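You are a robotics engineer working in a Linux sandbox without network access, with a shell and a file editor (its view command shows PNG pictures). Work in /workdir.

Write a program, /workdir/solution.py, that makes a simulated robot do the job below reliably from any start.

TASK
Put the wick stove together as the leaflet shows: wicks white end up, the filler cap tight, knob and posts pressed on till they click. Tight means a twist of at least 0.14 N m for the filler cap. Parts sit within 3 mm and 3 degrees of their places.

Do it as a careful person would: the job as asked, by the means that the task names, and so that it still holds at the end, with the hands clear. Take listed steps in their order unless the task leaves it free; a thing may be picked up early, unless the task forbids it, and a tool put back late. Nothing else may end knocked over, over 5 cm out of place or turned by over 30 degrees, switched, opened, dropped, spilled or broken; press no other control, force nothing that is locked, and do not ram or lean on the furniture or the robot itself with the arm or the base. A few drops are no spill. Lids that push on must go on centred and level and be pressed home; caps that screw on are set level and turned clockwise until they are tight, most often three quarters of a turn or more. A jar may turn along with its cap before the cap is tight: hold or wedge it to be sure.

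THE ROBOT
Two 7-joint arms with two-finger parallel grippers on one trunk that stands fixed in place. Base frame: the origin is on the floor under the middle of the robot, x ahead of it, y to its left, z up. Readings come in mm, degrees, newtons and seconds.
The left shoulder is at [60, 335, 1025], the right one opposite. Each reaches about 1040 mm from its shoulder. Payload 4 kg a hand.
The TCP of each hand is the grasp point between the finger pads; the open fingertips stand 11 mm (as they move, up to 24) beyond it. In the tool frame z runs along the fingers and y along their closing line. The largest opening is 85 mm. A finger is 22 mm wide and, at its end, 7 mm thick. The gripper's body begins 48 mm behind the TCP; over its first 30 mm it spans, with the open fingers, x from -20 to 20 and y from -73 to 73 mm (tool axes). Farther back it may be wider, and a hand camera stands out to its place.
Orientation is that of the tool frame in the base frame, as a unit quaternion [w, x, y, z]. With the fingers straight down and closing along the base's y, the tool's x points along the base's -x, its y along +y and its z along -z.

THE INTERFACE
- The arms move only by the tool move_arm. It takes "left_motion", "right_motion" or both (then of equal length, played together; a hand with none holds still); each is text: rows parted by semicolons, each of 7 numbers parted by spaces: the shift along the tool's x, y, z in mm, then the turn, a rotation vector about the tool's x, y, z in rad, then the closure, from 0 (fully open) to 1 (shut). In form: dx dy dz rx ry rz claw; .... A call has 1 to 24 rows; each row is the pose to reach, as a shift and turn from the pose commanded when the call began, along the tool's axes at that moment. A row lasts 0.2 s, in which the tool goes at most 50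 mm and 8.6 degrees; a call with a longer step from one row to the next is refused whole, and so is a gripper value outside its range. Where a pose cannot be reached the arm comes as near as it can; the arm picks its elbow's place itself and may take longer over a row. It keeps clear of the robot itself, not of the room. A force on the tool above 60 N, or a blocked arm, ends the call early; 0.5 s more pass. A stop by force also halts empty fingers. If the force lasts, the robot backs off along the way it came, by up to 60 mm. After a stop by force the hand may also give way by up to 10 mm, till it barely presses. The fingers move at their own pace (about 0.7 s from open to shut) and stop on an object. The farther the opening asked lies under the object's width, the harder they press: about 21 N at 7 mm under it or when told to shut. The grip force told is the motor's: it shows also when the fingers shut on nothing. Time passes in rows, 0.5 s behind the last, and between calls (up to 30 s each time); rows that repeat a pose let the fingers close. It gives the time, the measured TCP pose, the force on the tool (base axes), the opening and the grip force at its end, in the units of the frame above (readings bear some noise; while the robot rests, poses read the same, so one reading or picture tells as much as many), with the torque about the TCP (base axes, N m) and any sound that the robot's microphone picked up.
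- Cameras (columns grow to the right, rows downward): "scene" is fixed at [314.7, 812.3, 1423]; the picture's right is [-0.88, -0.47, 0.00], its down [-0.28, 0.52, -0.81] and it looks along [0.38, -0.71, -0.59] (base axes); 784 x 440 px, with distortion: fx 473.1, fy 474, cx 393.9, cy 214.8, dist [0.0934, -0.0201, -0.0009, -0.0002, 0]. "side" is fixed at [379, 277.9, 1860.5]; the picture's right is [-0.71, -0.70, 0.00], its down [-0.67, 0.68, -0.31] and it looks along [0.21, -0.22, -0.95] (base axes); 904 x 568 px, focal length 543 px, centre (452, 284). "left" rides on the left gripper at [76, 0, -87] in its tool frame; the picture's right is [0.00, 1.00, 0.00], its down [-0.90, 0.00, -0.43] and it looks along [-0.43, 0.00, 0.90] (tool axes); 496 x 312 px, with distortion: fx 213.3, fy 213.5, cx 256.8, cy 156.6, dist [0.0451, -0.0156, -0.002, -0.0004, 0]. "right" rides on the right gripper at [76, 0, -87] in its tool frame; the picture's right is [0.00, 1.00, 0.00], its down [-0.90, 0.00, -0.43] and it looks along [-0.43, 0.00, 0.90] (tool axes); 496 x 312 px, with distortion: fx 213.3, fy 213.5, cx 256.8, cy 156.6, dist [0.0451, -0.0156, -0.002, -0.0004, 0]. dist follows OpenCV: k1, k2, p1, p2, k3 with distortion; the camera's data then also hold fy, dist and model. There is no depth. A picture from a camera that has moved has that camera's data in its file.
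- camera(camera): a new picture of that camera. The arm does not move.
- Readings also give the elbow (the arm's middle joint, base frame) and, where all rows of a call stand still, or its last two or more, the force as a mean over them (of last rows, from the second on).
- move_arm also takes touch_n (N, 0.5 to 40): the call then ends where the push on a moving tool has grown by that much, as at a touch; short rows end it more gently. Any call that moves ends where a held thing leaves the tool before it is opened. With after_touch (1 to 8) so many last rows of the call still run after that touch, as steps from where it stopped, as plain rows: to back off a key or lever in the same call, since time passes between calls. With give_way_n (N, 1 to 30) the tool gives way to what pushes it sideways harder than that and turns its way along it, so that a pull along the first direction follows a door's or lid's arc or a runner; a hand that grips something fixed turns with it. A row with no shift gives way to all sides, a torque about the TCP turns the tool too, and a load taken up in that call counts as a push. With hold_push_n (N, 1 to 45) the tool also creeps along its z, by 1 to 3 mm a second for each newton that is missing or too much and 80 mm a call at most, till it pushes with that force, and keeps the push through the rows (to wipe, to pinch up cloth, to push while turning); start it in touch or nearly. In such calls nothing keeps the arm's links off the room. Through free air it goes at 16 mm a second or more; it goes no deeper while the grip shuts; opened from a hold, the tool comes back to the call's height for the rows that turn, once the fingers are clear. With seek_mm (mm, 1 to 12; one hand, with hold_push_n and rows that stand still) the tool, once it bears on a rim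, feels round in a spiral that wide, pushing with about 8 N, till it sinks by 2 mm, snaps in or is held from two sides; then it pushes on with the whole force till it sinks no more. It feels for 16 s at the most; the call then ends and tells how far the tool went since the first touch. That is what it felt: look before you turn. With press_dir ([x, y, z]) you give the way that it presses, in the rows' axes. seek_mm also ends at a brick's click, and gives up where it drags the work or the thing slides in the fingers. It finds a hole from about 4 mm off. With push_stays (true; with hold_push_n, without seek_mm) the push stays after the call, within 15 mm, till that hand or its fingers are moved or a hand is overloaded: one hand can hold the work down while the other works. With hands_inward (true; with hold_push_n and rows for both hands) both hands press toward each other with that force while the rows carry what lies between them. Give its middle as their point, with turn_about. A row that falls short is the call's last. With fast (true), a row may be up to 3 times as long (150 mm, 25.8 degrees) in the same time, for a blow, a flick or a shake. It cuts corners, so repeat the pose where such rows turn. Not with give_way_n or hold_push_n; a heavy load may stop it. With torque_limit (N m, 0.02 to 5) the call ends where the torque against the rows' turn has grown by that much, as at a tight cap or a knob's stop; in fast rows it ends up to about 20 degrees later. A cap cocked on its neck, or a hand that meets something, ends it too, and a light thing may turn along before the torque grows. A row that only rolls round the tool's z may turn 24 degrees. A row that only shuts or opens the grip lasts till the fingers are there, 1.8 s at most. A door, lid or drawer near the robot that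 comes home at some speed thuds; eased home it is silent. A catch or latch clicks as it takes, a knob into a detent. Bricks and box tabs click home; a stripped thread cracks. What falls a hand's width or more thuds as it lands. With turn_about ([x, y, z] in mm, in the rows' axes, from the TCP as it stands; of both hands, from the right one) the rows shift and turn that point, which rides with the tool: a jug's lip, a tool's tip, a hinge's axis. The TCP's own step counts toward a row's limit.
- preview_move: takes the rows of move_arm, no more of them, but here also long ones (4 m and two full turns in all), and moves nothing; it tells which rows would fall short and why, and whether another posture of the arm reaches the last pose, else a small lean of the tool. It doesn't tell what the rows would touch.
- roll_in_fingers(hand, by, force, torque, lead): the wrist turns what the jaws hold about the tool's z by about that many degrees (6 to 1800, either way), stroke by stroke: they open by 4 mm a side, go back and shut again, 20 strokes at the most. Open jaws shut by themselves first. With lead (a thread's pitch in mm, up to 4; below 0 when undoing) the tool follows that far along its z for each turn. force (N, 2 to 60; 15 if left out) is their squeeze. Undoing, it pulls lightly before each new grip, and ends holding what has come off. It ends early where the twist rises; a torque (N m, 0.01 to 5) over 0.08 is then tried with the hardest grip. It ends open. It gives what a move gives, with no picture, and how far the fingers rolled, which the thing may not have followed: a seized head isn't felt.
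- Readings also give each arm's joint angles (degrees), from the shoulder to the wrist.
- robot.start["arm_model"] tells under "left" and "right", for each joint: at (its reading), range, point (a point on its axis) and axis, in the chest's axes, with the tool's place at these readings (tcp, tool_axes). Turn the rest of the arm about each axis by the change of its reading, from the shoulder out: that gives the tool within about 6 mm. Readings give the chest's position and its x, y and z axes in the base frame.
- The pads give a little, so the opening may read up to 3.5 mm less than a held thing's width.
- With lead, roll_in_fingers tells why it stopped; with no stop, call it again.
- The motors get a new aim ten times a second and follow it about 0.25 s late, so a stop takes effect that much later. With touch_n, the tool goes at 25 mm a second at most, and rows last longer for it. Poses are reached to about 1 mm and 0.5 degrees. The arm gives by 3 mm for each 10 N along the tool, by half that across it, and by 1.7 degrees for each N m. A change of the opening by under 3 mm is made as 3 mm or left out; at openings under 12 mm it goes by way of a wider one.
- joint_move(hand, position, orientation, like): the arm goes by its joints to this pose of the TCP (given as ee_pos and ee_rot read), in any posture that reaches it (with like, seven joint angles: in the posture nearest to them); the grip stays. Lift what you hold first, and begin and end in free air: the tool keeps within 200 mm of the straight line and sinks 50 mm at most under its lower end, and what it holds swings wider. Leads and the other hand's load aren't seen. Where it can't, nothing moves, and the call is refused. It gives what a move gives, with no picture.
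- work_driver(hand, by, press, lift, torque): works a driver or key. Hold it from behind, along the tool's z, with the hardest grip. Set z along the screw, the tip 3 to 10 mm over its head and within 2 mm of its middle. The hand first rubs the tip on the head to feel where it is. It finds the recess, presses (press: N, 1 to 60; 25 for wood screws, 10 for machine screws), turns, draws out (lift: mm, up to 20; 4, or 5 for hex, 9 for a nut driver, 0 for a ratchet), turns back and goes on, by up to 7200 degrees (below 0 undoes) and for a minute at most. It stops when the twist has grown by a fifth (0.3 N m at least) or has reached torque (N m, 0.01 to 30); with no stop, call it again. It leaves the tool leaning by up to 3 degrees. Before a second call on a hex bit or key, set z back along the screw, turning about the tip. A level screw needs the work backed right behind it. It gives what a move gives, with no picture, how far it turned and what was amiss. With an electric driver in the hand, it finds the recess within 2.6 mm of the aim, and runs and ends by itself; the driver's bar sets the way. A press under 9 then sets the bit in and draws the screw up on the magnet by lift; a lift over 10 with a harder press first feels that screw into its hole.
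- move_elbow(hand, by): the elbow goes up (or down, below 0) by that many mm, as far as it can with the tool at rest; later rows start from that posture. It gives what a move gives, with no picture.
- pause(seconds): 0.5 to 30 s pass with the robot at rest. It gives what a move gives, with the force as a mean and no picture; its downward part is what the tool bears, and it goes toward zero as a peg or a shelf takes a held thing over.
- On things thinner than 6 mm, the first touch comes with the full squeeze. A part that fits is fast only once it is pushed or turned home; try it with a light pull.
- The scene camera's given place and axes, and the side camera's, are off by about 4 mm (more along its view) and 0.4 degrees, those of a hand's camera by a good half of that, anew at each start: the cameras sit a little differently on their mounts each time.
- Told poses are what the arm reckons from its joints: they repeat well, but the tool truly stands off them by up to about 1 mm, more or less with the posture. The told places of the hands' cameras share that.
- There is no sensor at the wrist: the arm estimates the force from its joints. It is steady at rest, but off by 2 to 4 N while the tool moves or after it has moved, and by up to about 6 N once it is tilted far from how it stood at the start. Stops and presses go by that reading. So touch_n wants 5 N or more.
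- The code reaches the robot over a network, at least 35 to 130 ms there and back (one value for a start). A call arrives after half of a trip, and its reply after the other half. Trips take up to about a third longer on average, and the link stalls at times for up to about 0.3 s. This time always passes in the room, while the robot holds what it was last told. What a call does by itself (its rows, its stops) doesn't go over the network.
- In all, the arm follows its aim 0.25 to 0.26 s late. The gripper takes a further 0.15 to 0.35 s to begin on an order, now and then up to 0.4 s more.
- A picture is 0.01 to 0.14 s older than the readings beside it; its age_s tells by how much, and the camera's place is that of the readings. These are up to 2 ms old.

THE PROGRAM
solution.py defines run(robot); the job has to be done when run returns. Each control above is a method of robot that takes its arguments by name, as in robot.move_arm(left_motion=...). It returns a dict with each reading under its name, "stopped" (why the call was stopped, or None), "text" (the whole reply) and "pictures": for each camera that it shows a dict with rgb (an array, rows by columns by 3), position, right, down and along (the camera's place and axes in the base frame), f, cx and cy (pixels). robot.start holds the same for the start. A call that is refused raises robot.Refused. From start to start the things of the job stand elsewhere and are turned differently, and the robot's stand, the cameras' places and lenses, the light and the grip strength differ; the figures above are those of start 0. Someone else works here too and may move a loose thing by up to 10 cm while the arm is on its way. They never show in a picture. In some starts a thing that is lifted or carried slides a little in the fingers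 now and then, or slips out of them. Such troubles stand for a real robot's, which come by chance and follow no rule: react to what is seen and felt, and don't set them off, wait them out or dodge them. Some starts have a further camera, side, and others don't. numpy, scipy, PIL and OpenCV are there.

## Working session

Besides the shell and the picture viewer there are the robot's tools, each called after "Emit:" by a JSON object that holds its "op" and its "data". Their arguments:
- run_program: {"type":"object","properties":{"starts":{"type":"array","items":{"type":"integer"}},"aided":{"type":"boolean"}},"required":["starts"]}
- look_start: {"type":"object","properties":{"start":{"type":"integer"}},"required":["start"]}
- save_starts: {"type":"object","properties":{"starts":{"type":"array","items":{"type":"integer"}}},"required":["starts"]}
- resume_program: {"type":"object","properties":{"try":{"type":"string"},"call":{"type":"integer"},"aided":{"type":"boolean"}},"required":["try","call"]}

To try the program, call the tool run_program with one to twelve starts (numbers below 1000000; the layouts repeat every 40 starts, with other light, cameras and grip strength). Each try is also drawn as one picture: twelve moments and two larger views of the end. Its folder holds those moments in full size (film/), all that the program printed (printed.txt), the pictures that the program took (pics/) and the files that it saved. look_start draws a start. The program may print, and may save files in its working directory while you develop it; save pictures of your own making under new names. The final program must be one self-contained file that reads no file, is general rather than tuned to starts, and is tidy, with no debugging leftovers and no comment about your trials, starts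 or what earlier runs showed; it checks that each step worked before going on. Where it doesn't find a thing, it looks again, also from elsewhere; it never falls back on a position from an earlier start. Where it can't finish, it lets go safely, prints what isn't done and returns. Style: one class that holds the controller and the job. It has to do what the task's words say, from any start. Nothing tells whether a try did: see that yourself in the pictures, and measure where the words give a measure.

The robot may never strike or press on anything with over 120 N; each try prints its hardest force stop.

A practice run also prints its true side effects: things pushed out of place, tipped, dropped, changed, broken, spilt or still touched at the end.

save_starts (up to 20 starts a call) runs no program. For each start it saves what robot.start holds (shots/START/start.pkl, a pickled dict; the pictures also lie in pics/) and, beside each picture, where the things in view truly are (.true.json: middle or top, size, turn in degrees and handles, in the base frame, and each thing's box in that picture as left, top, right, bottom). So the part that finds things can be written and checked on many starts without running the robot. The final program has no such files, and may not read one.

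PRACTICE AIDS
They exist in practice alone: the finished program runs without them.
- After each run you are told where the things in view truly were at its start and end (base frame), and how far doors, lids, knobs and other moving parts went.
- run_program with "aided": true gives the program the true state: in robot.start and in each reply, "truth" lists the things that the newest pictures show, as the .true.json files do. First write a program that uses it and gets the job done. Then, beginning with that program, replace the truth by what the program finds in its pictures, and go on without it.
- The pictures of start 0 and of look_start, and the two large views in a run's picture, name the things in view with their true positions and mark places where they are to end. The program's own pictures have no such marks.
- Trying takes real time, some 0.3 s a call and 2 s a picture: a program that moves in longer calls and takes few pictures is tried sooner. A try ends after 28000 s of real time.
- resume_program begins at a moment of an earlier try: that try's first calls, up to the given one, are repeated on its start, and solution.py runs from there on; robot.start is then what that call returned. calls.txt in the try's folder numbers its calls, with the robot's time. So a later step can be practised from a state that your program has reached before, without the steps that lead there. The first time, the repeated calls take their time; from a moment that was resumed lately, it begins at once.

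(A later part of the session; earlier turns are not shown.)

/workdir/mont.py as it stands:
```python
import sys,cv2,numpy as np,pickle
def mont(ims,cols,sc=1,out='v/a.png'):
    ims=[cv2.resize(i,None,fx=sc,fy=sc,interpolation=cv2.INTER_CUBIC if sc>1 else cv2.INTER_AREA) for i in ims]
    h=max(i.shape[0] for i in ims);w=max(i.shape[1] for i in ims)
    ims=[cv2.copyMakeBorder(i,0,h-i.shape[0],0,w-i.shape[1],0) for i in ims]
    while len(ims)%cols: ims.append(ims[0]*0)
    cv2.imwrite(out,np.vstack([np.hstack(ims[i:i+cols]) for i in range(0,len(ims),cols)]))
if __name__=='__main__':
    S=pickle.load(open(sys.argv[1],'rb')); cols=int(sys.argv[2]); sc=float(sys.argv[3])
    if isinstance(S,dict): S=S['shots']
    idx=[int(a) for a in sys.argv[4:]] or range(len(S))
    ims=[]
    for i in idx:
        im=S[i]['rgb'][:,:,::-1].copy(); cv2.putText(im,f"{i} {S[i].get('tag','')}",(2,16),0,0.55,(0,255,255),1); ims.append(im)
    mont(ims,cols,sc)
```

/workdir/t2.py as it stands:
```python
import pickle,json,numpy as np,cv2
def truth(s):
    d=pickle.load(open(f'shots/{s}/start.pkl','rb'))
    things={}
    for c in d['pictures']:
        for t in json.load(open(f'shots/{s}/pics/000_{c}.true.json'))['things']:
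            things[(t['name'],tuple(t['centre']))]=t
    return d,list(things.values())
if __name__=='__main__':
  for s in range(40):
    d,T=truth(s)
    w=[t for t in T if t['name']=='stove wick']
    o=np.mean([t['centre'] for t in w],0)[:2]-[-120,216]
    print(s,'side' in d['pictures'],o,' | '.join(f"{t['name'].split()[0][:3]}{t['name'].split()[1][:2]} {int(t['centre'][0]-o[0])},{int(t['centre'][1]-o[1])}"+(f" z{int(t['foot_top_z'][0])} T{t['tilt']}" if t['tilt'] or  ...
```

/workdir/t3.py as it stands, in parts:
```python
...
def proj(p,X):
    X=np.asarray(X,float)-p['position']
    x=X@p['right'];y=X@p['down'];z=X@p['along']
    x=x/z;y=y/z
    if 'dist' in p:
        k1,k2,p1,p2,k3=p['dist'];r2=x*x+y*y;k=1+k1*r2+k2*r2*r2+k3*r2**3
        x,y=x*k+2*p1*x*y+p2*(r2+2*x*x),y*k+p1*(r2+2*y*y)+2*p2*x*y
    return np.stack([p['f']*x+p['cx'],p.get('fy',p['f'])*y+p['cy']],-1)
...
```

View /workdir/v/a.png

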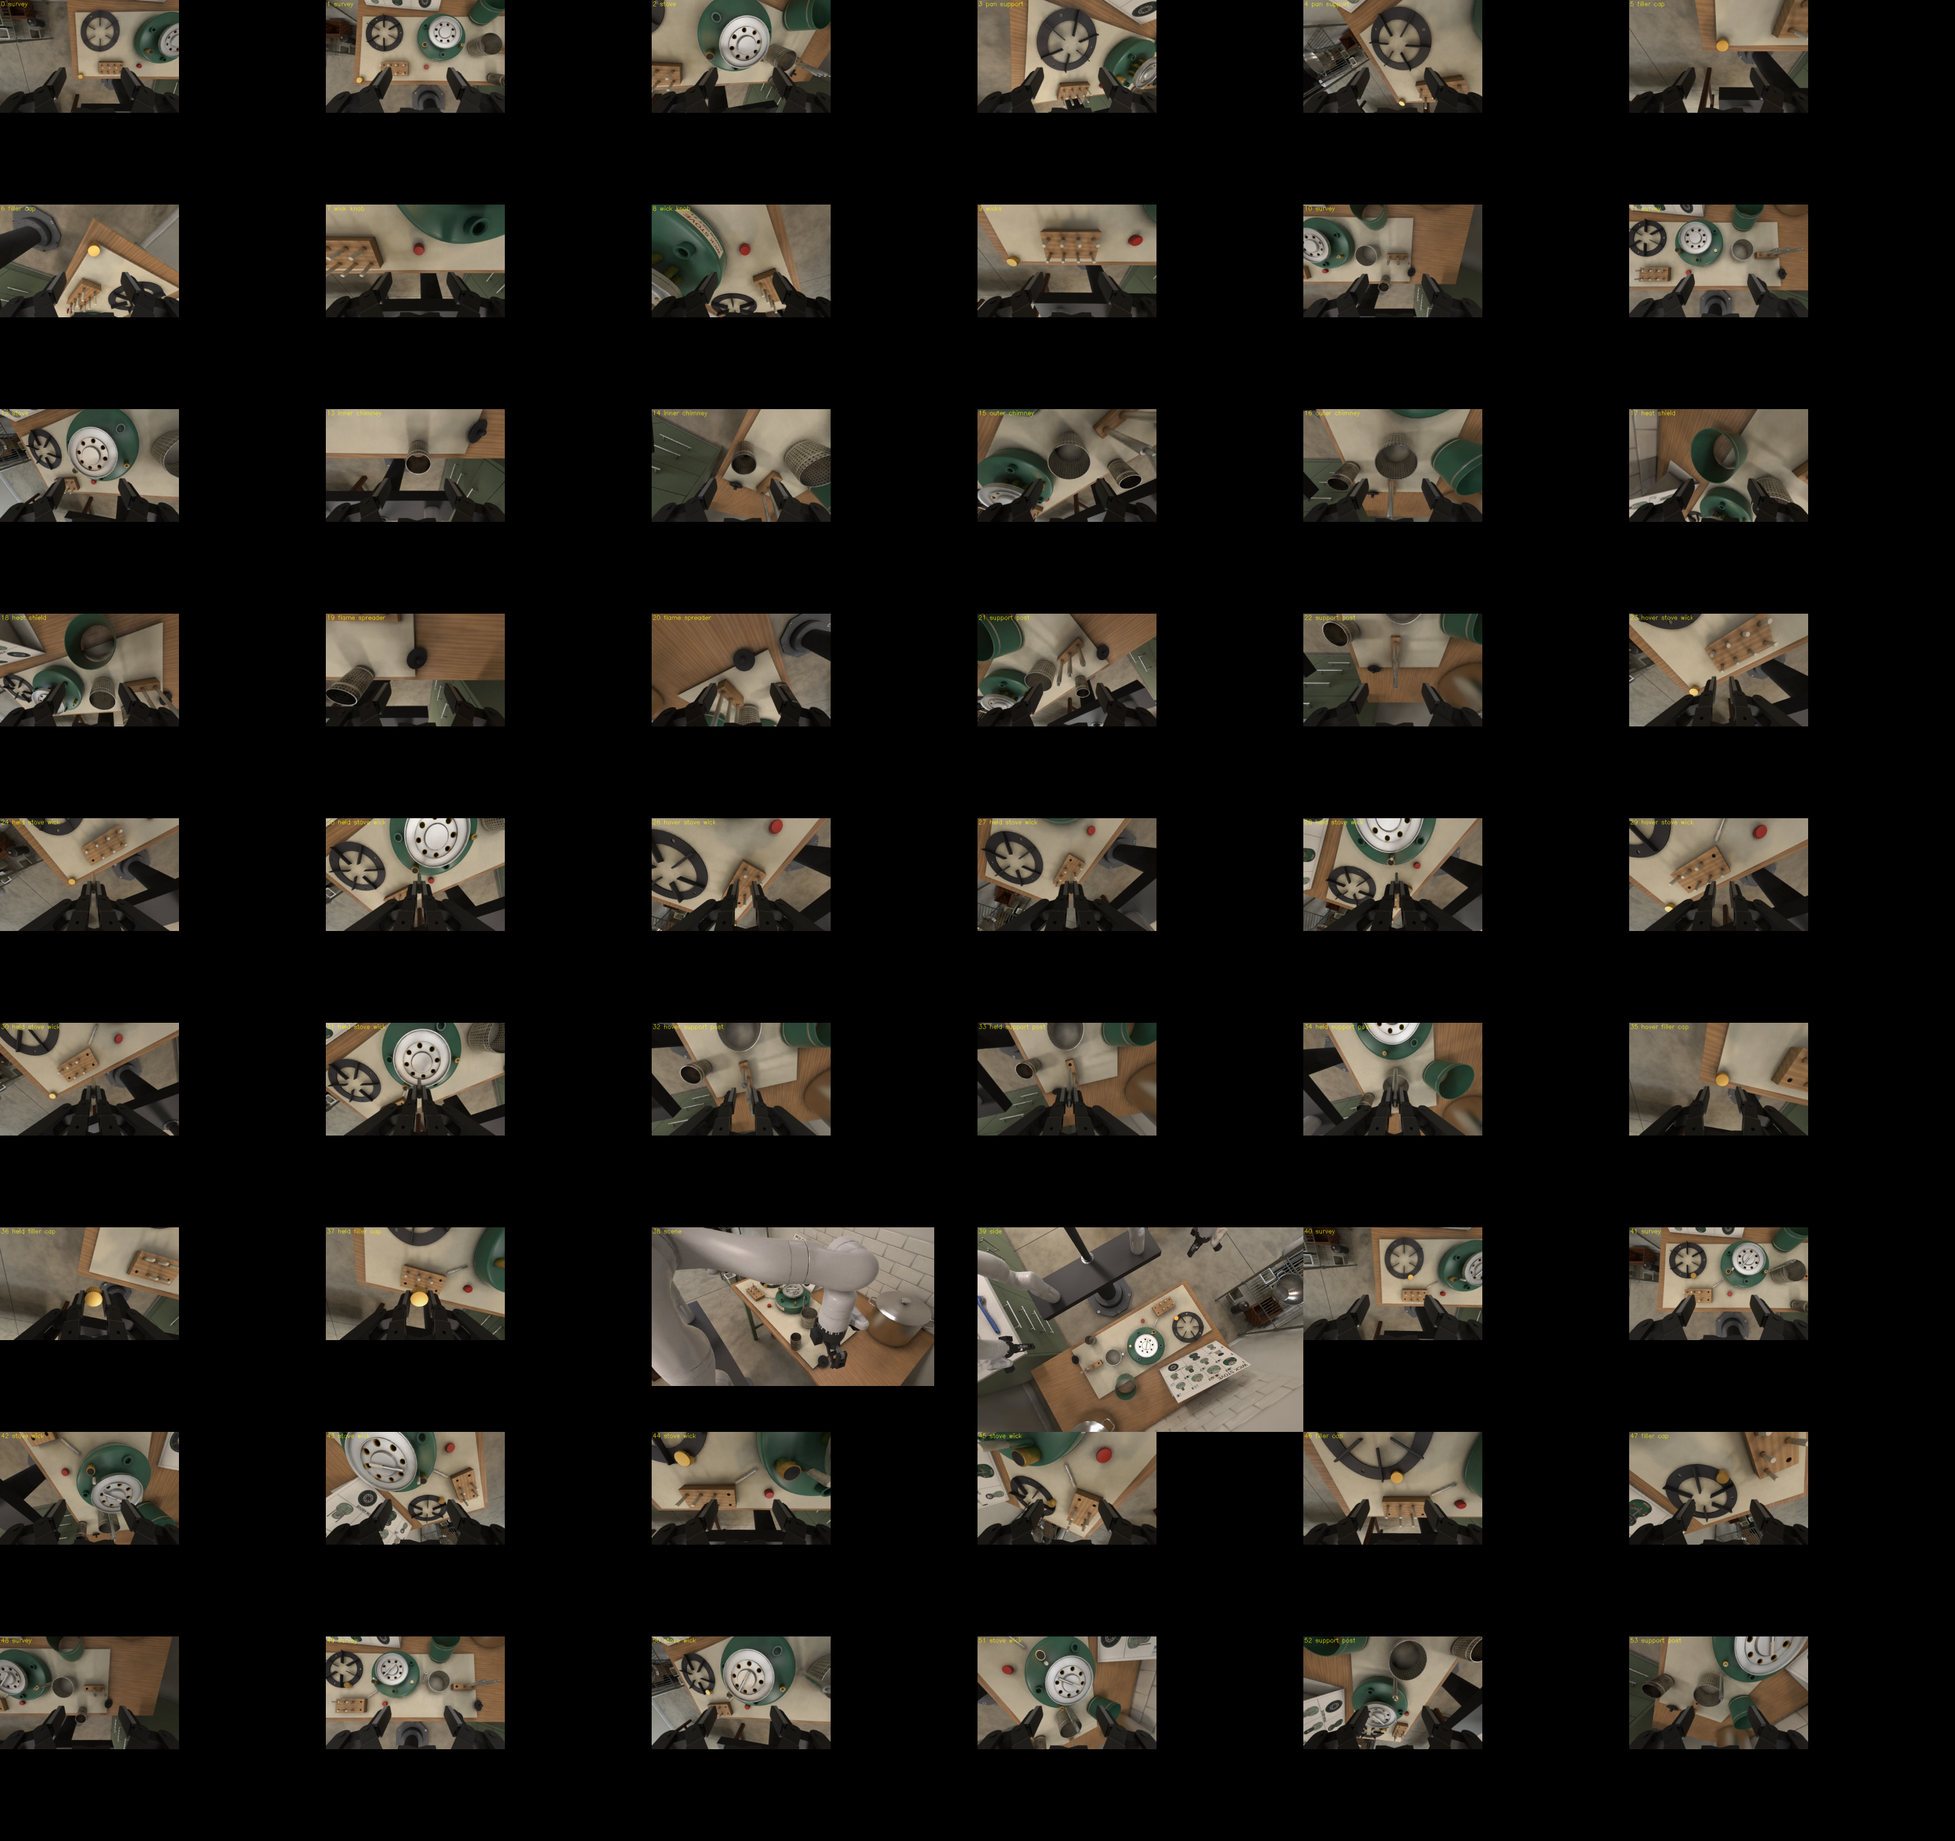

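Emit:
{"op": "run_program", "data": {"starts": [15,4,33,31,12,38,22], "aided": true}}

```text
start 15: the program ran to its end; ended at 359 s after 237 calls; force stops 0; side effects: none; picture: runs/016_start15/film.png
truly, at the start (base frame, mm): stove wick middle [484.0, 370.0, 774.0], turned -90.0 degrees; stove wick middle [484.0, 334.0, 774.0], turned -90.0 degrees; stove wick middle [484.0, 298.0, 774.0], turned -90.0 degrees; stove wick middle [484.0, 262.0, 774.0], turned -90.0 degrees; stove wick middle [524.0, 370.0, 774.0], turned -90.0 degrees; stove wick middle [524.0, 334.0, 774.0], turned -90.0 degrees; stove wick middle [524.0, 298.0, 774.0], turned -90.0 degrees; stove wick middle [524.0, 262.0, 774.0], turned -90.0 degrees; inner chimney middle [484.0, -40.0, 784.0], turned 23.0 degrees; outer chimney middle [734.0, -120.0, 787.0], turned -90.0 degrees; heat shield middle [482.0, -348.0, 791.0], turned 131.0 degrees; flame spreader middle [635.0, -149.0, 755.0], turned -169.0 degrees; pan support middle [741.0, 414.0, 752.0], turned -175.0 degrees; filler cap middle [538.0, 434.0, 750.0], turned 149.0 degrees; wick knob middle [567.0, -195.0, 750.0], turned -7.0 degrees; support post middle [604.0, -230.0, 824.0], turned -90.0 degrees
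truly, at the end (base frame, mm): stove wick middle [586.0, 258.0, 746.0], turned 78.0 degrees; stove wick middle [484.0, 334.0, 774.0], turned -90.0 degrees; stove wick middle [484.0, 298.0, 774.0], turned -90.0 degrees; stove wick middle [643.0, 106.0, 861.0], turned -143.0 degrees; stove wick middle [524.0, 370.0, 774.0], turned -90.0 degrees; stove wick middle [524.0, 334.0, 774.0], turned -90.0 degrees; stove wick middle [524.0, 298.0, 774.0], turned -90.0 degrees; stove wick middle [630.0, 141.0, 808.0], turned -46.0 degrees; inner chimney middle [538.0, -3.0, 784.0], turned 28.0 degrees; outer chimney middle [734.0, -120.0, 787.0], turned -90.0 degrees; heat shield middle [482.0, -348.0, 791.0], turned 131.0 degrees; flame spreader middle [650.0, -84.0, 762.0], turned -157.0 degrees; pan support middle [741.0, 414.0, 752.0], turned -175.0 degrees; filler cap middle [601.0, 444.0, 750.0], turned 155.0 degrees; wick knob middle [567.0, -195.0, 750.0], turned -7.0 degrees; support post middle [694.0, -168.0, 748.0], turned -157.0 degrees

start 4: the program ran to its end; ended at 307 s after 196 calls; force stops 0; side effects: none; picture: runs/016_start4/film.png
truly, at the start (base frame, mm): stove wick middle [434.0, 320.0, 774.0], turned -90.0 degrees; stove wick middle [434.0, 284.0, 774.0], turned -90.0 degrees; stove wick middle [434.0, 248.0, 774.0], turned -90.0 degrees; stove wick middle [434.0, 212.0, 774.0], turned -90.0 degrees; stove wick middle [474.0, 320.0, 774.0], turned -90.0 degrees; stove wick middle [474.0, 284.0, 774.0], turned -90.0 degrees; stove wick middle [474.0, 248.0, 774.0], turned -90.0 degrees; stove wick middle [474.0, 212.0, 774.0], turned -90.0 degrees; inner chimney middle [567.0, -195.0, 784.0], turned -95.0 degrees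; outer chimney middle [782.0, -176.0, 782.0], turned -1.0 degrees; heat shield middle [669.0, -315.0, 794.0], turned -90.0 degrees; flame spreader middle [403.0, -38.0, 755.0], turned -174.0 degrees; pan support middle [643.0, 332.0, 752.0], turned 19.0 degrees; filler cap middle [417.0, 396.0, 750.0], turned 77.0 degrees; wick knob middle [432.0, 24.0, 750.0], turned 110.0 degrees; support post middle [554.0, -280.0, 824.0], turned -90.0 degrees
truly, at the end (base frame, mm): stove wick middle [537.0, 148.0, 774.0], turned -89.0 degrees; stove wick middle [434.0, 284.0, 774.0], turned -90.0 degrees; stove wick middle [434.0, 248.0, 774.0], turned -90.0 degrees; stove wick middle [483.0, 161.0, 774.0], turned -83.0 degrees; stove wick middle [474.0, 320.0, 774.0], turned -90.0 degrees; stove wick middle [474.0, 284.0, 774.0], turned -90.0 degrees; stove wick middle [474.0, 248.0, 774.0], turned -90.0 degrees; stove wick middle [462.0, 45.0, 746.0], turned -27.0 degrees; inner chimney middle [601.0, -234.0, 784.0], turned 160.0 degrees; outer chimney middle [782.0, -176.0, 782.0], turned -1.0 degrees; heat shield middle [669.0, -315.0, 794.0], turned -90.0 degrees; flame spreader middle [403.0, -38.0, 755.0], turned -174.0 degrees; pan support middle [643.0, 332.0, 752.0], turned 19.0 degrees; filler cap middle [417.0, 396.0, 750.0], turned 77.0 degrees; wick knob middle [432.0, 24.0, 750.0], turned 111.0 degrees; support post middle [596.0, -93.0, 804.0], turned -93.0 degrees

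start 33: the program ran to its end; ended at 270 s after 175 calls; force stops 0; side effects: none; picture: runs/016_start33/film.png
truly, at the start (base frame, mm): stove wick middle [484.0, 220.0, 774.0], turned -90.0 degrees; stove wick middle [484.0, 184.0, 774.0], turned -90.0 degrees; stove wick middle [484.0, 148.0, 774.0], turned -90.0 degrees; stove wick middle [484.0, 112.0, 774.0], turned -90.0 degrees; stove wick middle [524.0, 220.0, 774.0], turned -90.0 degrees; stove wick middle [524.0, 184.0, 774.0], turned -90.0 degrees; stove wick middle [524.0, 148.0, 774.0], turned -90.0 degrees; stove wick middle [524.0, 112.0, 774.0], turned -90.0 degrees; inner chimney middle [485.0, -130.0, 784.0], turned -179.0 degrees; outer chimney middle [778.0, -275.0, 787.0], turned 175.0 degrees; heat shield middle [711.0, -435.0, 794.0], turned 172.0 degrees; flame spreader middle [528.0, -513.0, 751.0], turned 100.0 degrees; pan support middle [688.0, 255.0, 752.0], turned 2.0 degrees; filler cap middle [499.0, 370.0, 745.0], turned 163.0 degrees; wick knob middle [496.0, -72.0, 750.0], turned 158.0 degrees; support post middle [604.0, -380.0, 824.0], turned -90.0 degrees
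truly, at the end (base frame, mm): stove wick middle [583.0, 58.0, 774.0], turned -87.0 degrees; stove wick middle [484.0, 184.0, 774.0], turned -90.0 degrees; stove wick middle [484.0, 148.0, 774.0], turned -90.0 degrees; stove wick middle [596.0, -2.0, 836.0], turned -93.0 degrees; stove wick middle [524.0, 220.0, 774.0], turned -90.0 degrees; stove wick middle [524.0, 184.0, 774.0], turned -90.0 degrees; stove wick middle [524.0, 148.0, 774.0], turned -90.0 degrees; stove wick middle [530.0, 45.0, 746.0], turned -6.0 degrees; inner chimney middle [485.0, -130.0, 784.0], turned -179.0 degrees; outer chimney middle [778.0, -276.0, 787.0], turned 175.0 degrees; heat shield middle [711.0, -435.0, 794.0], turned 172.0 degrees; flame spreader middle [528.0, -513.0, 751.0], turned 100.0 degrees; pan support middle [688.0, 255.0, 752.0], turned 2.0 degrees; filler cap middle [499.0, 370.0, 745.0], turned 163.0 degrees; wick knob middle [496.0, -72.0, 750.0], turned 158.0 degrees; support post middle [718.0, -259.0, 748.0], turned 144.0 degrees

start 31: the program ran to its end; ended at 325 s after 217 calls; force stops 0; side effects: none; picture: runs/016_start31/film.png
truly, at the start (base frame, mm): stove wick middle [434.0, 370.0, 774.0], turned -90.0 degrees; stove wick middle [434.0, 334.0, 774.0], turned -90.0 degrees; stove wick middle [434.0, 298.0, 774.0], turned -90.0 degrees; stove wick middle [434.0, 262.0, 774.0], turned -90.0 degrees; stove wick middle [474.0, 370.0, 774.0], turned -90.0 degrees; stove wick middle [474.0, 334.0, 774.0], turned -90.0 degrees; stove wick middle [474.0, 298.0, 774.0], turned -90.0 degrees; stove wick middle [474.0, 262.0, 774.0], turned -90.0 degrees; inner chimney middle [499.0, -86.0, 784.0], turned 180.0 degrees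; outer chimney middle [684.0, -120.0, 787.0], turned -90.0 degrees; heat shield middle [669.0, -265.0, 794.0], turned -90.0 degrees; flame spreader middle [479.0, -295.0, 755.0], turned 3.0 degrees; pan support middle [634.0, 339.0, 752.0], turned 6.0 degrees; filler cap middle [443.0, 525.0, 744.0], turned -137.0 degrees; wick knob middle [504.0, -173.0, 750.0], turned -145.0 degrees; support post middle [554.0, -230.0, 824.0], turned -90.0 degrees
truly, at the end (base frame, mm): stove wick middle [515.0, 242.0, 774.0], turned -90.0 degrees; stove wick middle [434.0, 334.0, 774.0], turned -90.0 degrees; stove wick middle [434.0, 298.0, 774.0], turned -90.0 degrees; stove wick middle [511.0, 196.0, 746.0], turned -123.0 degrees; stove wick middle [474.0, 370.0, 774.0], turned -90.0 degrees; stove wick middle [474.0, 334.0, 774.0], turned -90.0 degrees; stove wick middle [474.0, 298.0, 774.0], turned -90.0 degrees; stove wick middle [518.0, 216.0, 746.0], turned -148.0 degrees; inner chimney middle [517.0, -63.0, 784.0], turned -176.0 degrees; outer chimney middle [685.0, -121.0, 787.0], turned -90.0 degrees; heat shield middle [669.0, -265.0, 794.0], turned -90.0 degrees; flame spreader middle [479.0, -295.0, 755.0], turned 3.0 degrees; pan support middle [634.0, 339.0, 752.0], turned 6.0 degrees; filler cap middle [443.0, 525.0, 744.0], turned -137.0 degrees; wick knob middle [578.0, -125.0, 755.0], turned -140.0 degrees; support post middle [662.0, -71.0, 748.0], turned 123.0 degrees

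start 12: the program ran to its end; ended at 283 s after 180 calls; force stops 0; side effects: st knob on the floor; picture: runs/016_start12/film.png
truly, at the start (base frame, mm): stove wick middle [534.0, 420.0, 774.0], turned -90.0 degrees; stove wick middle [534.0, 384.0, 774.0], turned -90.0 degrees; stove wick middle [534.0, 348.0, 774.0], turned -90.0 degrees; stove wick middle [534.0, 312.0, 774.0], turned -90.0 degrees; stove wick middle [574.0, 420.0, 774.0], turned -90.0 degrees; stove wick middle [574.0, 384.0, 774.0], turned -90.0 degrees; stove wick middle [574.0, 348.0, 774.0], turned -90.0 degrees; stove wick middle [574.0, 312.0, 774.0], turned -90.0 degrees; inner chimney middle [498.0, 80.0, 784.0], turned -161.0 degrees; outer chimney middle [845.0, -90.0, 787.0], turned 116.0 degrees; heat shield middle [752.0, -329.0, 791.0], turned 84.0 degrees; flame spreader middle [582.0, -247.0, 755.0], turned 87.0 degrees; pan support middle [758.0, 477.0, 752.0], turned 108.0 degrees; filler cap middle [514.0, 555.0, 750.0], turned -147.0 degrees; wick knob middle [517.0, 201.0, 750.0], turned -176.0 degrees; support post middle [654.0, -180.0, 824.0], turned -90.0 degrees
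truly, at the end (base frame, mm): stove wick middle [547.0, 402.0, 799.0], turned -101.0 degrees; stove wick middle [534.0, 384.0, 774.0], turned -90.0 degrees; stove wick middle [534.0, 348.0, 774.0], turned -90.0 degrees; stove wick middle [691.0, 153.0, 881.0], turned -92.0 degrees; stove wick middle [574.0, 420.0, 774.0], turned -90.0 degrees; stove wick middle [574.0, 384.0, 774.0], turned -90.0 degrees; stove wick middle [574.0, 348.0, 774.0], turned -90.0 degrees; stove wick middle [683.0, 171.0, 881.0], turned -92.0 degrees; inner chimney middle [498.0, 80.0, 784.0], turned -161.0 degrees; outer chimney middle [845.0, -90.0, 787.0], turned 116.0 degrees; heat shield middle [752.0, -329.0, 791.0], turned 84.0 degrees; flame spreader middle [582.0, -247.0, 755.0], turned 87.0 degrees; pan support middle [758.0, 477.0, 752.0], turned 108.0 degrees; filler cap middle [514.0, 555.0, 750.0], turned -147.0 degrees; support post middle [668.0, -101.0, 824.0], turned -96.0 degrees; support post middle [654.0, -220.0, 824.0], turned -90.0 degrees

start 38: the program ran to its end; ended at 317 s after 194 calls; force stops 0; side effects: none; picture: runs/016_start38/film.png
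truly, at the start (base frame, mm): stove wick middle [434.0, 420.0, 774.0], turned -90.0 degrees; stove wick middle [434.0, 384.0, 774.0], turned -90.0 degrees; stove wick middle [434.0, 348.0, 774.0], turned -90.0 degrees; stove wick middle [434.0, 312.0, 774.0], turned -90.0 degrees; stove wick middle [474.0, 420.0, 774.0], turned -90.0 degrees; stove wick middle [474.0, 384.0, 774.0], turned -90.0 degrees; stove wick middle [474.0, 348.0, 774.0], turned -90.0 degrees; stove wick middle [474.0, 312.0, 774.0], turned -90.0 degrees; inner chimney middle [533.0, -126.0, 784.0], turned -74.0 degrees; outer chimney middle [686.0, -54.0, 787.0], turned -94.0 degrees; heat shield middle [669.0, -215.0, 794.0], turned -90.0 degrees; flame spreader middle [424.0, -257.0, 755.0], turned -155.0 degrees; pan support middle [682.0, 391.0, 752.0], turned -172.0 degrees; filler cap middle [370.0, 590.0, 738.0], turned -104.0 degrees; wick knob middle [521.0, -45.0, 750.0], turned 169.0 degrees; support post middle [554.0, -180.0, 824.0], turned -90.0 degrees
truly, at the end (base frame, mm): stove wick middle [514.0, 289.0, 774.0], turned -90.0 degrees; stove wick middle [434.0, 384.0, 774.0], turned -90.0 degrees; stove wick middle [434.0, 348.0, 774.0], turned -90.0 degrees; stove wick middle [573.0, 173.0, 881.0], turned -88.0 degrees; stove wick middle [474.0, 420.0, 774.0], turned -90.0 degrees; stove wick middle [474.0, 384.0, 774.0], turned -90.0 degrees; stove wick middle [474.0, 348.0, 774.0], turned -90.0 degrees; stove wick middle [490.0, 255.0, 746.0], turned 0.0 degrees; inner chimney middle [562.0, -37.0, 784.0], turned -78.0 degrees; outer chimney middle [689.0, -53.0, 787.0], turned -94.0 degrees; heat shield middle [669.0, -215.0, 794.0], turned -90.0 degrees; flame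 spreader middle [424.0, -257.0, 755.0], turned -155.0 degrees; pan support middle [682.0, 391.0, 752.0], turned -172.0 degrees; filler cap middle [370.0, 590.0, 738.0], turned -104.0 degrees; wick knob middle [521.0, -45.0, 750.0], turned 169.0 degrees; support post middle [655.0, -136.0, 748.0], turned 71.0 degrees

start 22: the program ran to its end; ended at 341 s after 218 calls; force stops 0; side effects: none; picture: runs/016_start22/film.png
truly, at the start (base frame, mm): stove wick middle [434.0, 270.0, 774.0], turned -90.0 degrees; stove wick middle [434.0, 234.0, 774.0], turned -90.0 degrees; stove wick middle [434.0, 198.0, 774.0], turned -90.0 degrees; stove wick middle [434.0, 162.0, 774.0], turned -90.0 degrees; stove wick middle [474.0, 270.0, 774.0], turned -90.0 degrees; stove wick middle [474.0, 234.0, 774.0], turned -90.0 degrees; stove wick middle [474.0, 198.0, 774.0], turned -90.0 degrees; stove wick middle [474.0, 162.0, 774.0], turned -90.0 degrees; inner chimney middle [443.0, -16.0, 784.0], turned -171.0 degrees; outer chimney middle [684.0, -220.0, 787.0], turned -90.0 degrees; heat shield middle [661.0, -355.0, 794.0], turned 88.0 degrees; flame spreader middle [494.0, -411.0, 755.0], turned 104.0 degrees; pan support middle [659.0, 231.0, 752.0], turned 173.0 degrees; filler cap middle [422.0, 425.0, 738.0], turned -154.0 degrees; wick knob middle [573.0, -468.0, 743.0], turned 141.0 degrees; support post middle [554.0, -330.0, 824.0], turned -90.0 degrees
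truly, at the end (base frame, mm): stove wick middle [524.0, 97.0, 746.0], turned -41.0 degrees; stove wick middle [434.0, 234.0, 774.0], turned -90.0 degrees; stove wick middle [434.0, 198.0, 774.0], turned -90.0 degrees; stove wick middle [504.0, 85.0, 752.0], turned -172.0 degrees; stove wick middle [474.0, 270.0, 774.0], turned -90.0 degrees; stove wick middle [474.0, 234.0, 774.0], turned -90.0 degrees; stove wick middle [474.0, 198.0, 774.0], turned -90.0 degrees; stove wick middle [531.0, 88.0, 774.0], turned -92.0 degrees; inner chimney middle [430.0, -14.0, 771.0], turned -92.0 degrees; outer chimney middle [684.0, -220.0, 787.0], turned -90.0 degrees; heat shield middle [661.0, -356.0, 794.0], turned 88.0 degrees; flame spreader middle [494.0, -411.0, 755.0], turned 104.0 degrees; pan support middle [659.0, 231.0, 752.0], turned 173.0 degrees; filler cap middle [448.0, 300.0, 758.0], turned 117.0 degrees; wick knob middle [573.0, -468.0, 743.0], turned 141.0 degrees; support post middle [606.0, -257.0, 804.0], turned -80.0 degrees
```

```bash
cd /workdir; cat > dev.py <<'EOF'
import pickle,glob,numpy as np,cv2
from mont import mont
from t3 import proj
DS={int(f.split('start')[1].split('/')[0]):f for f in sorted(glob.glob('runs/01[56]_*/shots.pkl'))}
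def load(s): return pickle.load(open(DS[s],'rb'))
def cropat(v,X,w,size=160):
    u=proj(v,X); w=w*v['f']/np.linalg.norm(v['position']-X)
    M=np.array([[size/w,0,size/2-u[0]*size/w],[0,size/w,size/2-u[1]*size/w]])
    return cv2.warpAffine(v['rgb'][:,:,::-1],M,(size,size),flags=cv2.INTER_CUBIC)
EOF
python3 - <<'EOF'
from dev import *
ims={}
for s in DS:
    D=load(s)
    for v in D['shots']:
        t=v.get('of')
        if t and t['tilt']>15:
            im=cropat(v,np.array(t['centre']),max(t['size'])*1.3+20); cv2.putText(im,f"{s} T{t['tilt']} y{t['yaw']:.0f}",(2,12),0,0.4,(255,0,0)); ims.setdefault(t['name'],[]).append(im)
print({k:len(v) for k,v in ims.items()})
mont(ims['filler cap'][:12]+ims['wick knob'][:8]+ims['flame spreader'][:6]+ims['inner chimney'][:4]+ims['support post'][:10]+ims['stove wick'][:20],10)
EOF
```

```text
{'flame spreader': 6, 'stove wick': 28, 'inner chimney': 6, 'filler cap': 12, 'wick knob': 8, 'support post': 12}
```

View /workdir/v/a.png

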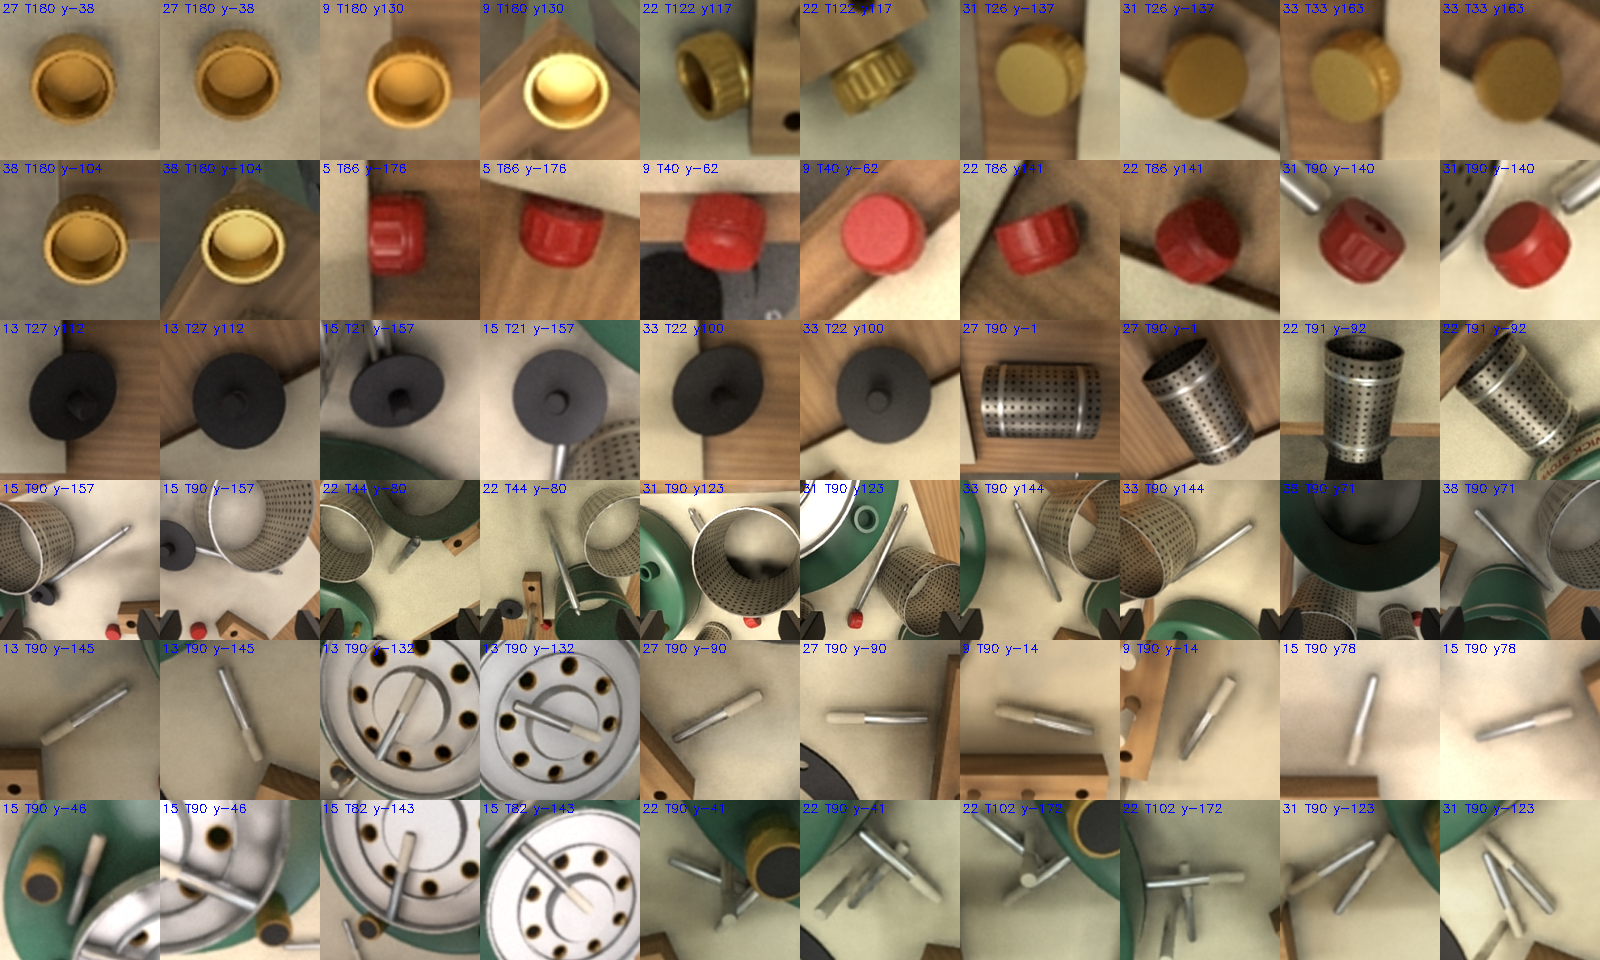

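```bash
cd /workdir; ls; ls runs; ls src; wc -l src/*.py collect.py dev.py; cat src/a_geo.py
```

```text
base.py
base2.py
cal0.pkl
cal10.pkl
cal17.pkl
collect.py
dev.py
geo.py
m1.py
m2.py
m3.py
m4.py
m5.py
m6.py
m7.py
m8.py
meas.py
mont.py
pics
runs
shots
solution.py
src
start0
stove17.pkl
t1.py
t2.py
t3.py
v
003_start9
004_start0
005_start10
006_start17
007_start1
008_start1
009_start1
010_start1
011_start1
012_start10
013_start1
013_start14
013_start18
013_start22
013_start26
013_start29
014_start9
015_start13
015_start27
015_start5
015_start9
016_start12
016_start15
016_start22
016_start31
016_start33
016_start38
016_start4
a_geo.py
b_models.py
c_robot.py
  124 src/a_geo.py
   67 src/b_models.py
   55 src/c_robot.py
   97 collect.py
    9 dev.py
  352 total
"""Put the wick stove together with two arms and their hand cameras.

Every thing is a rigid model made of tubes and boxes. The same models serve to
find the things in the pictures and to keep the hands clear of them. Lengths
are in mm, angles in degrees, and a pose is a 4 x 4 matrix in the base frame.
"""
from functools import lru_cache
from types import SimpleNamespace as Record

import cv2
import numpy as np
from numpy.linalg import inv, norm
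from scipy import ndimage
from scipy.optimize import least_squares
from scipy.spatial.transform import Rotation


# ------------------------------------------------------------------ poses

def shift(x=0, y=0, z=0):
    """Pure translation(s); the arguments broadcast."""
    v = np.stack(np.broadcast_arrays(x, y, z), -1)
    pose = np.tile(np.eye(4), v.shape[:-1] + (1, 1))
    pose[..., :3, 3] = v
    return pose


def turn(x=0, y=0, z=0):
    """Pure rotation(s) by a rotation vector; the arguments broadcast."""
    v = np.stack(np.broadcast_arrays(x, y, z), -1).astype(float)
    pose = np.tile(np.eye(4), v.shape[:-1] + (1, 1))
    matrices = Rotation.from_rotvec(v.reshape(-1, 3), degrees=True).as_matrix()
    pose[..., :3, :3] = matrices.reshape(v.shape[:-1] + (3, 3))
    return pose


def apply(pose, points):
    return points @ np.swapaxes(pose[..., :3, :3], -1, -2) + pose[..., None, :3, 3]


def unit(v):
    return v / (norm(v, axis=-1, keepdims=True) + 1e-9)


def angle(a, b):
    return np.degrees(np.arccos(np.clip((unit(a) * unit(b)).sum(-1), -1, 1)))


def rotation_vector(pose):
    return Rotation.from_matrix(pose[..., :3, :3]).as_rotvec(degrees=True)


def swing(a, b):
    """The shortest rotation(s) from direction a to direction b."""
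    v = unit(np.cross(a, b) + [1e-7, 0, 0]) * angle(a, b)[..., None]
    return turn(*np.moveaxis(v, -1, 0))


def polar(radius, degrees):
    return radius * np.cos(np.radians(degrees)), radius * np.sin(np.radians(degrees))


def grid(*axes):
    return np.stack(np.meshgrid(*axes, indexing="ij"), -1).reshape(-1, len(axes))


def span(low, high, step):
    return np.linspace(low, high, int(np.ceil((high - low) / step)) + 1)


UP = np.array([0, 0, 1.0])
DOWN = turn(y=180)      # the tool with its fingers straight down


# ------------------------------------------------------------------ solids

def tube(outer, low, high, inner=0, at=(0, 0), colour=None):
    return Record(round=True, inner=inner, outer=outer, low=low, high=high,
                  pose=shift(*at), back=shift(-at[0], -at[1]), colour=colour)


def box(xs, ys, zs, yaw=0, colour=None):
    low, high = np.sort([xs, ys, zs], axis=1).T
    return Record(round=False, low=low, high=high, pose=turn(z=yaw), back=turn(z=-yaw), colour=colour)


def skin(solid, step):
    """Points all over a solid's surface, about `step` apart."""
    if solid.round:
        rings = [(r, z) for r in span(solid.inner, solid.outer, step) for z in span(solid.low, solid.high, step)
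                 if r == solid.outer or z in (solid.low, solid.high)]
        points = np.array([(*polar(r, a), z) for r, z in rings
                           for a in np.arange(0, 360, 360 / np.ceil(1 + 6.3 * r / step))])
    else:
        points = grid(*(span(a, b, step) for a, b in zip(solid.low, solid.high)))
        points = points[((points == solid.low) | (points == solid.high)).any(1)]
    return apply(solid.pose, points)


def distance(solid, points):
    """Signed distance of points from a solid."""
    x, y, z = apply(solid.back, points).T
    if solid.round:
        r = np.hypot(x, y)
        radial = np.maximum(r - solid.outer, solid.inner - r) if solid.inner else r - solid.outer
        out = np.array([radial, np.maximum(solid.low - z, z - solid.high)])
    else:
        out = np.array([np.maximum(a - v, v - b) for v, a, b in zip((x, y, z), solid.low, solid.high)])
    return norm(np.maximum(out, 0), axis=0) + np.minimum(out.max(0), 0)


def hides(solid, points, eye, slack=0.4):
    """Whether a solid lies between points and the eye."""
    p = apply(solid.back, points)
    d = apply(solid.back, eye) - p + 1e-9
    axes = slice(2, 3) if solid.round else slice(0, 3)
    t0, t1 = ((face - p[..., axes]) / d[..., axes] for face in (solid.low + slack, solid.high - slack))
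    enter, leave = np.minimum(t0, t1).max(-1).clip(0), np.maximum(t0, t1).min(-1).clip(None, 1)
    if not solid.round:
        return enter < leave
    nearest = np.clip(-(p[..., 0] * d[..., 0] + p[..., 1] * d[..., 1]) / (d[..., 0] ** 2 + d[..., 1] ** 2),
                      enter, leave)
    r = [np.hypot(p[..., 0] + t * d[..., 0], p[..., 1] + t * d[..., 1]) for t in (nearest, enter, leave)]
    return (enter < leave) & (r[0] < solid.outer - slack) & (np.maximum(r[1], r[2]) > solid.inner + slack)
```

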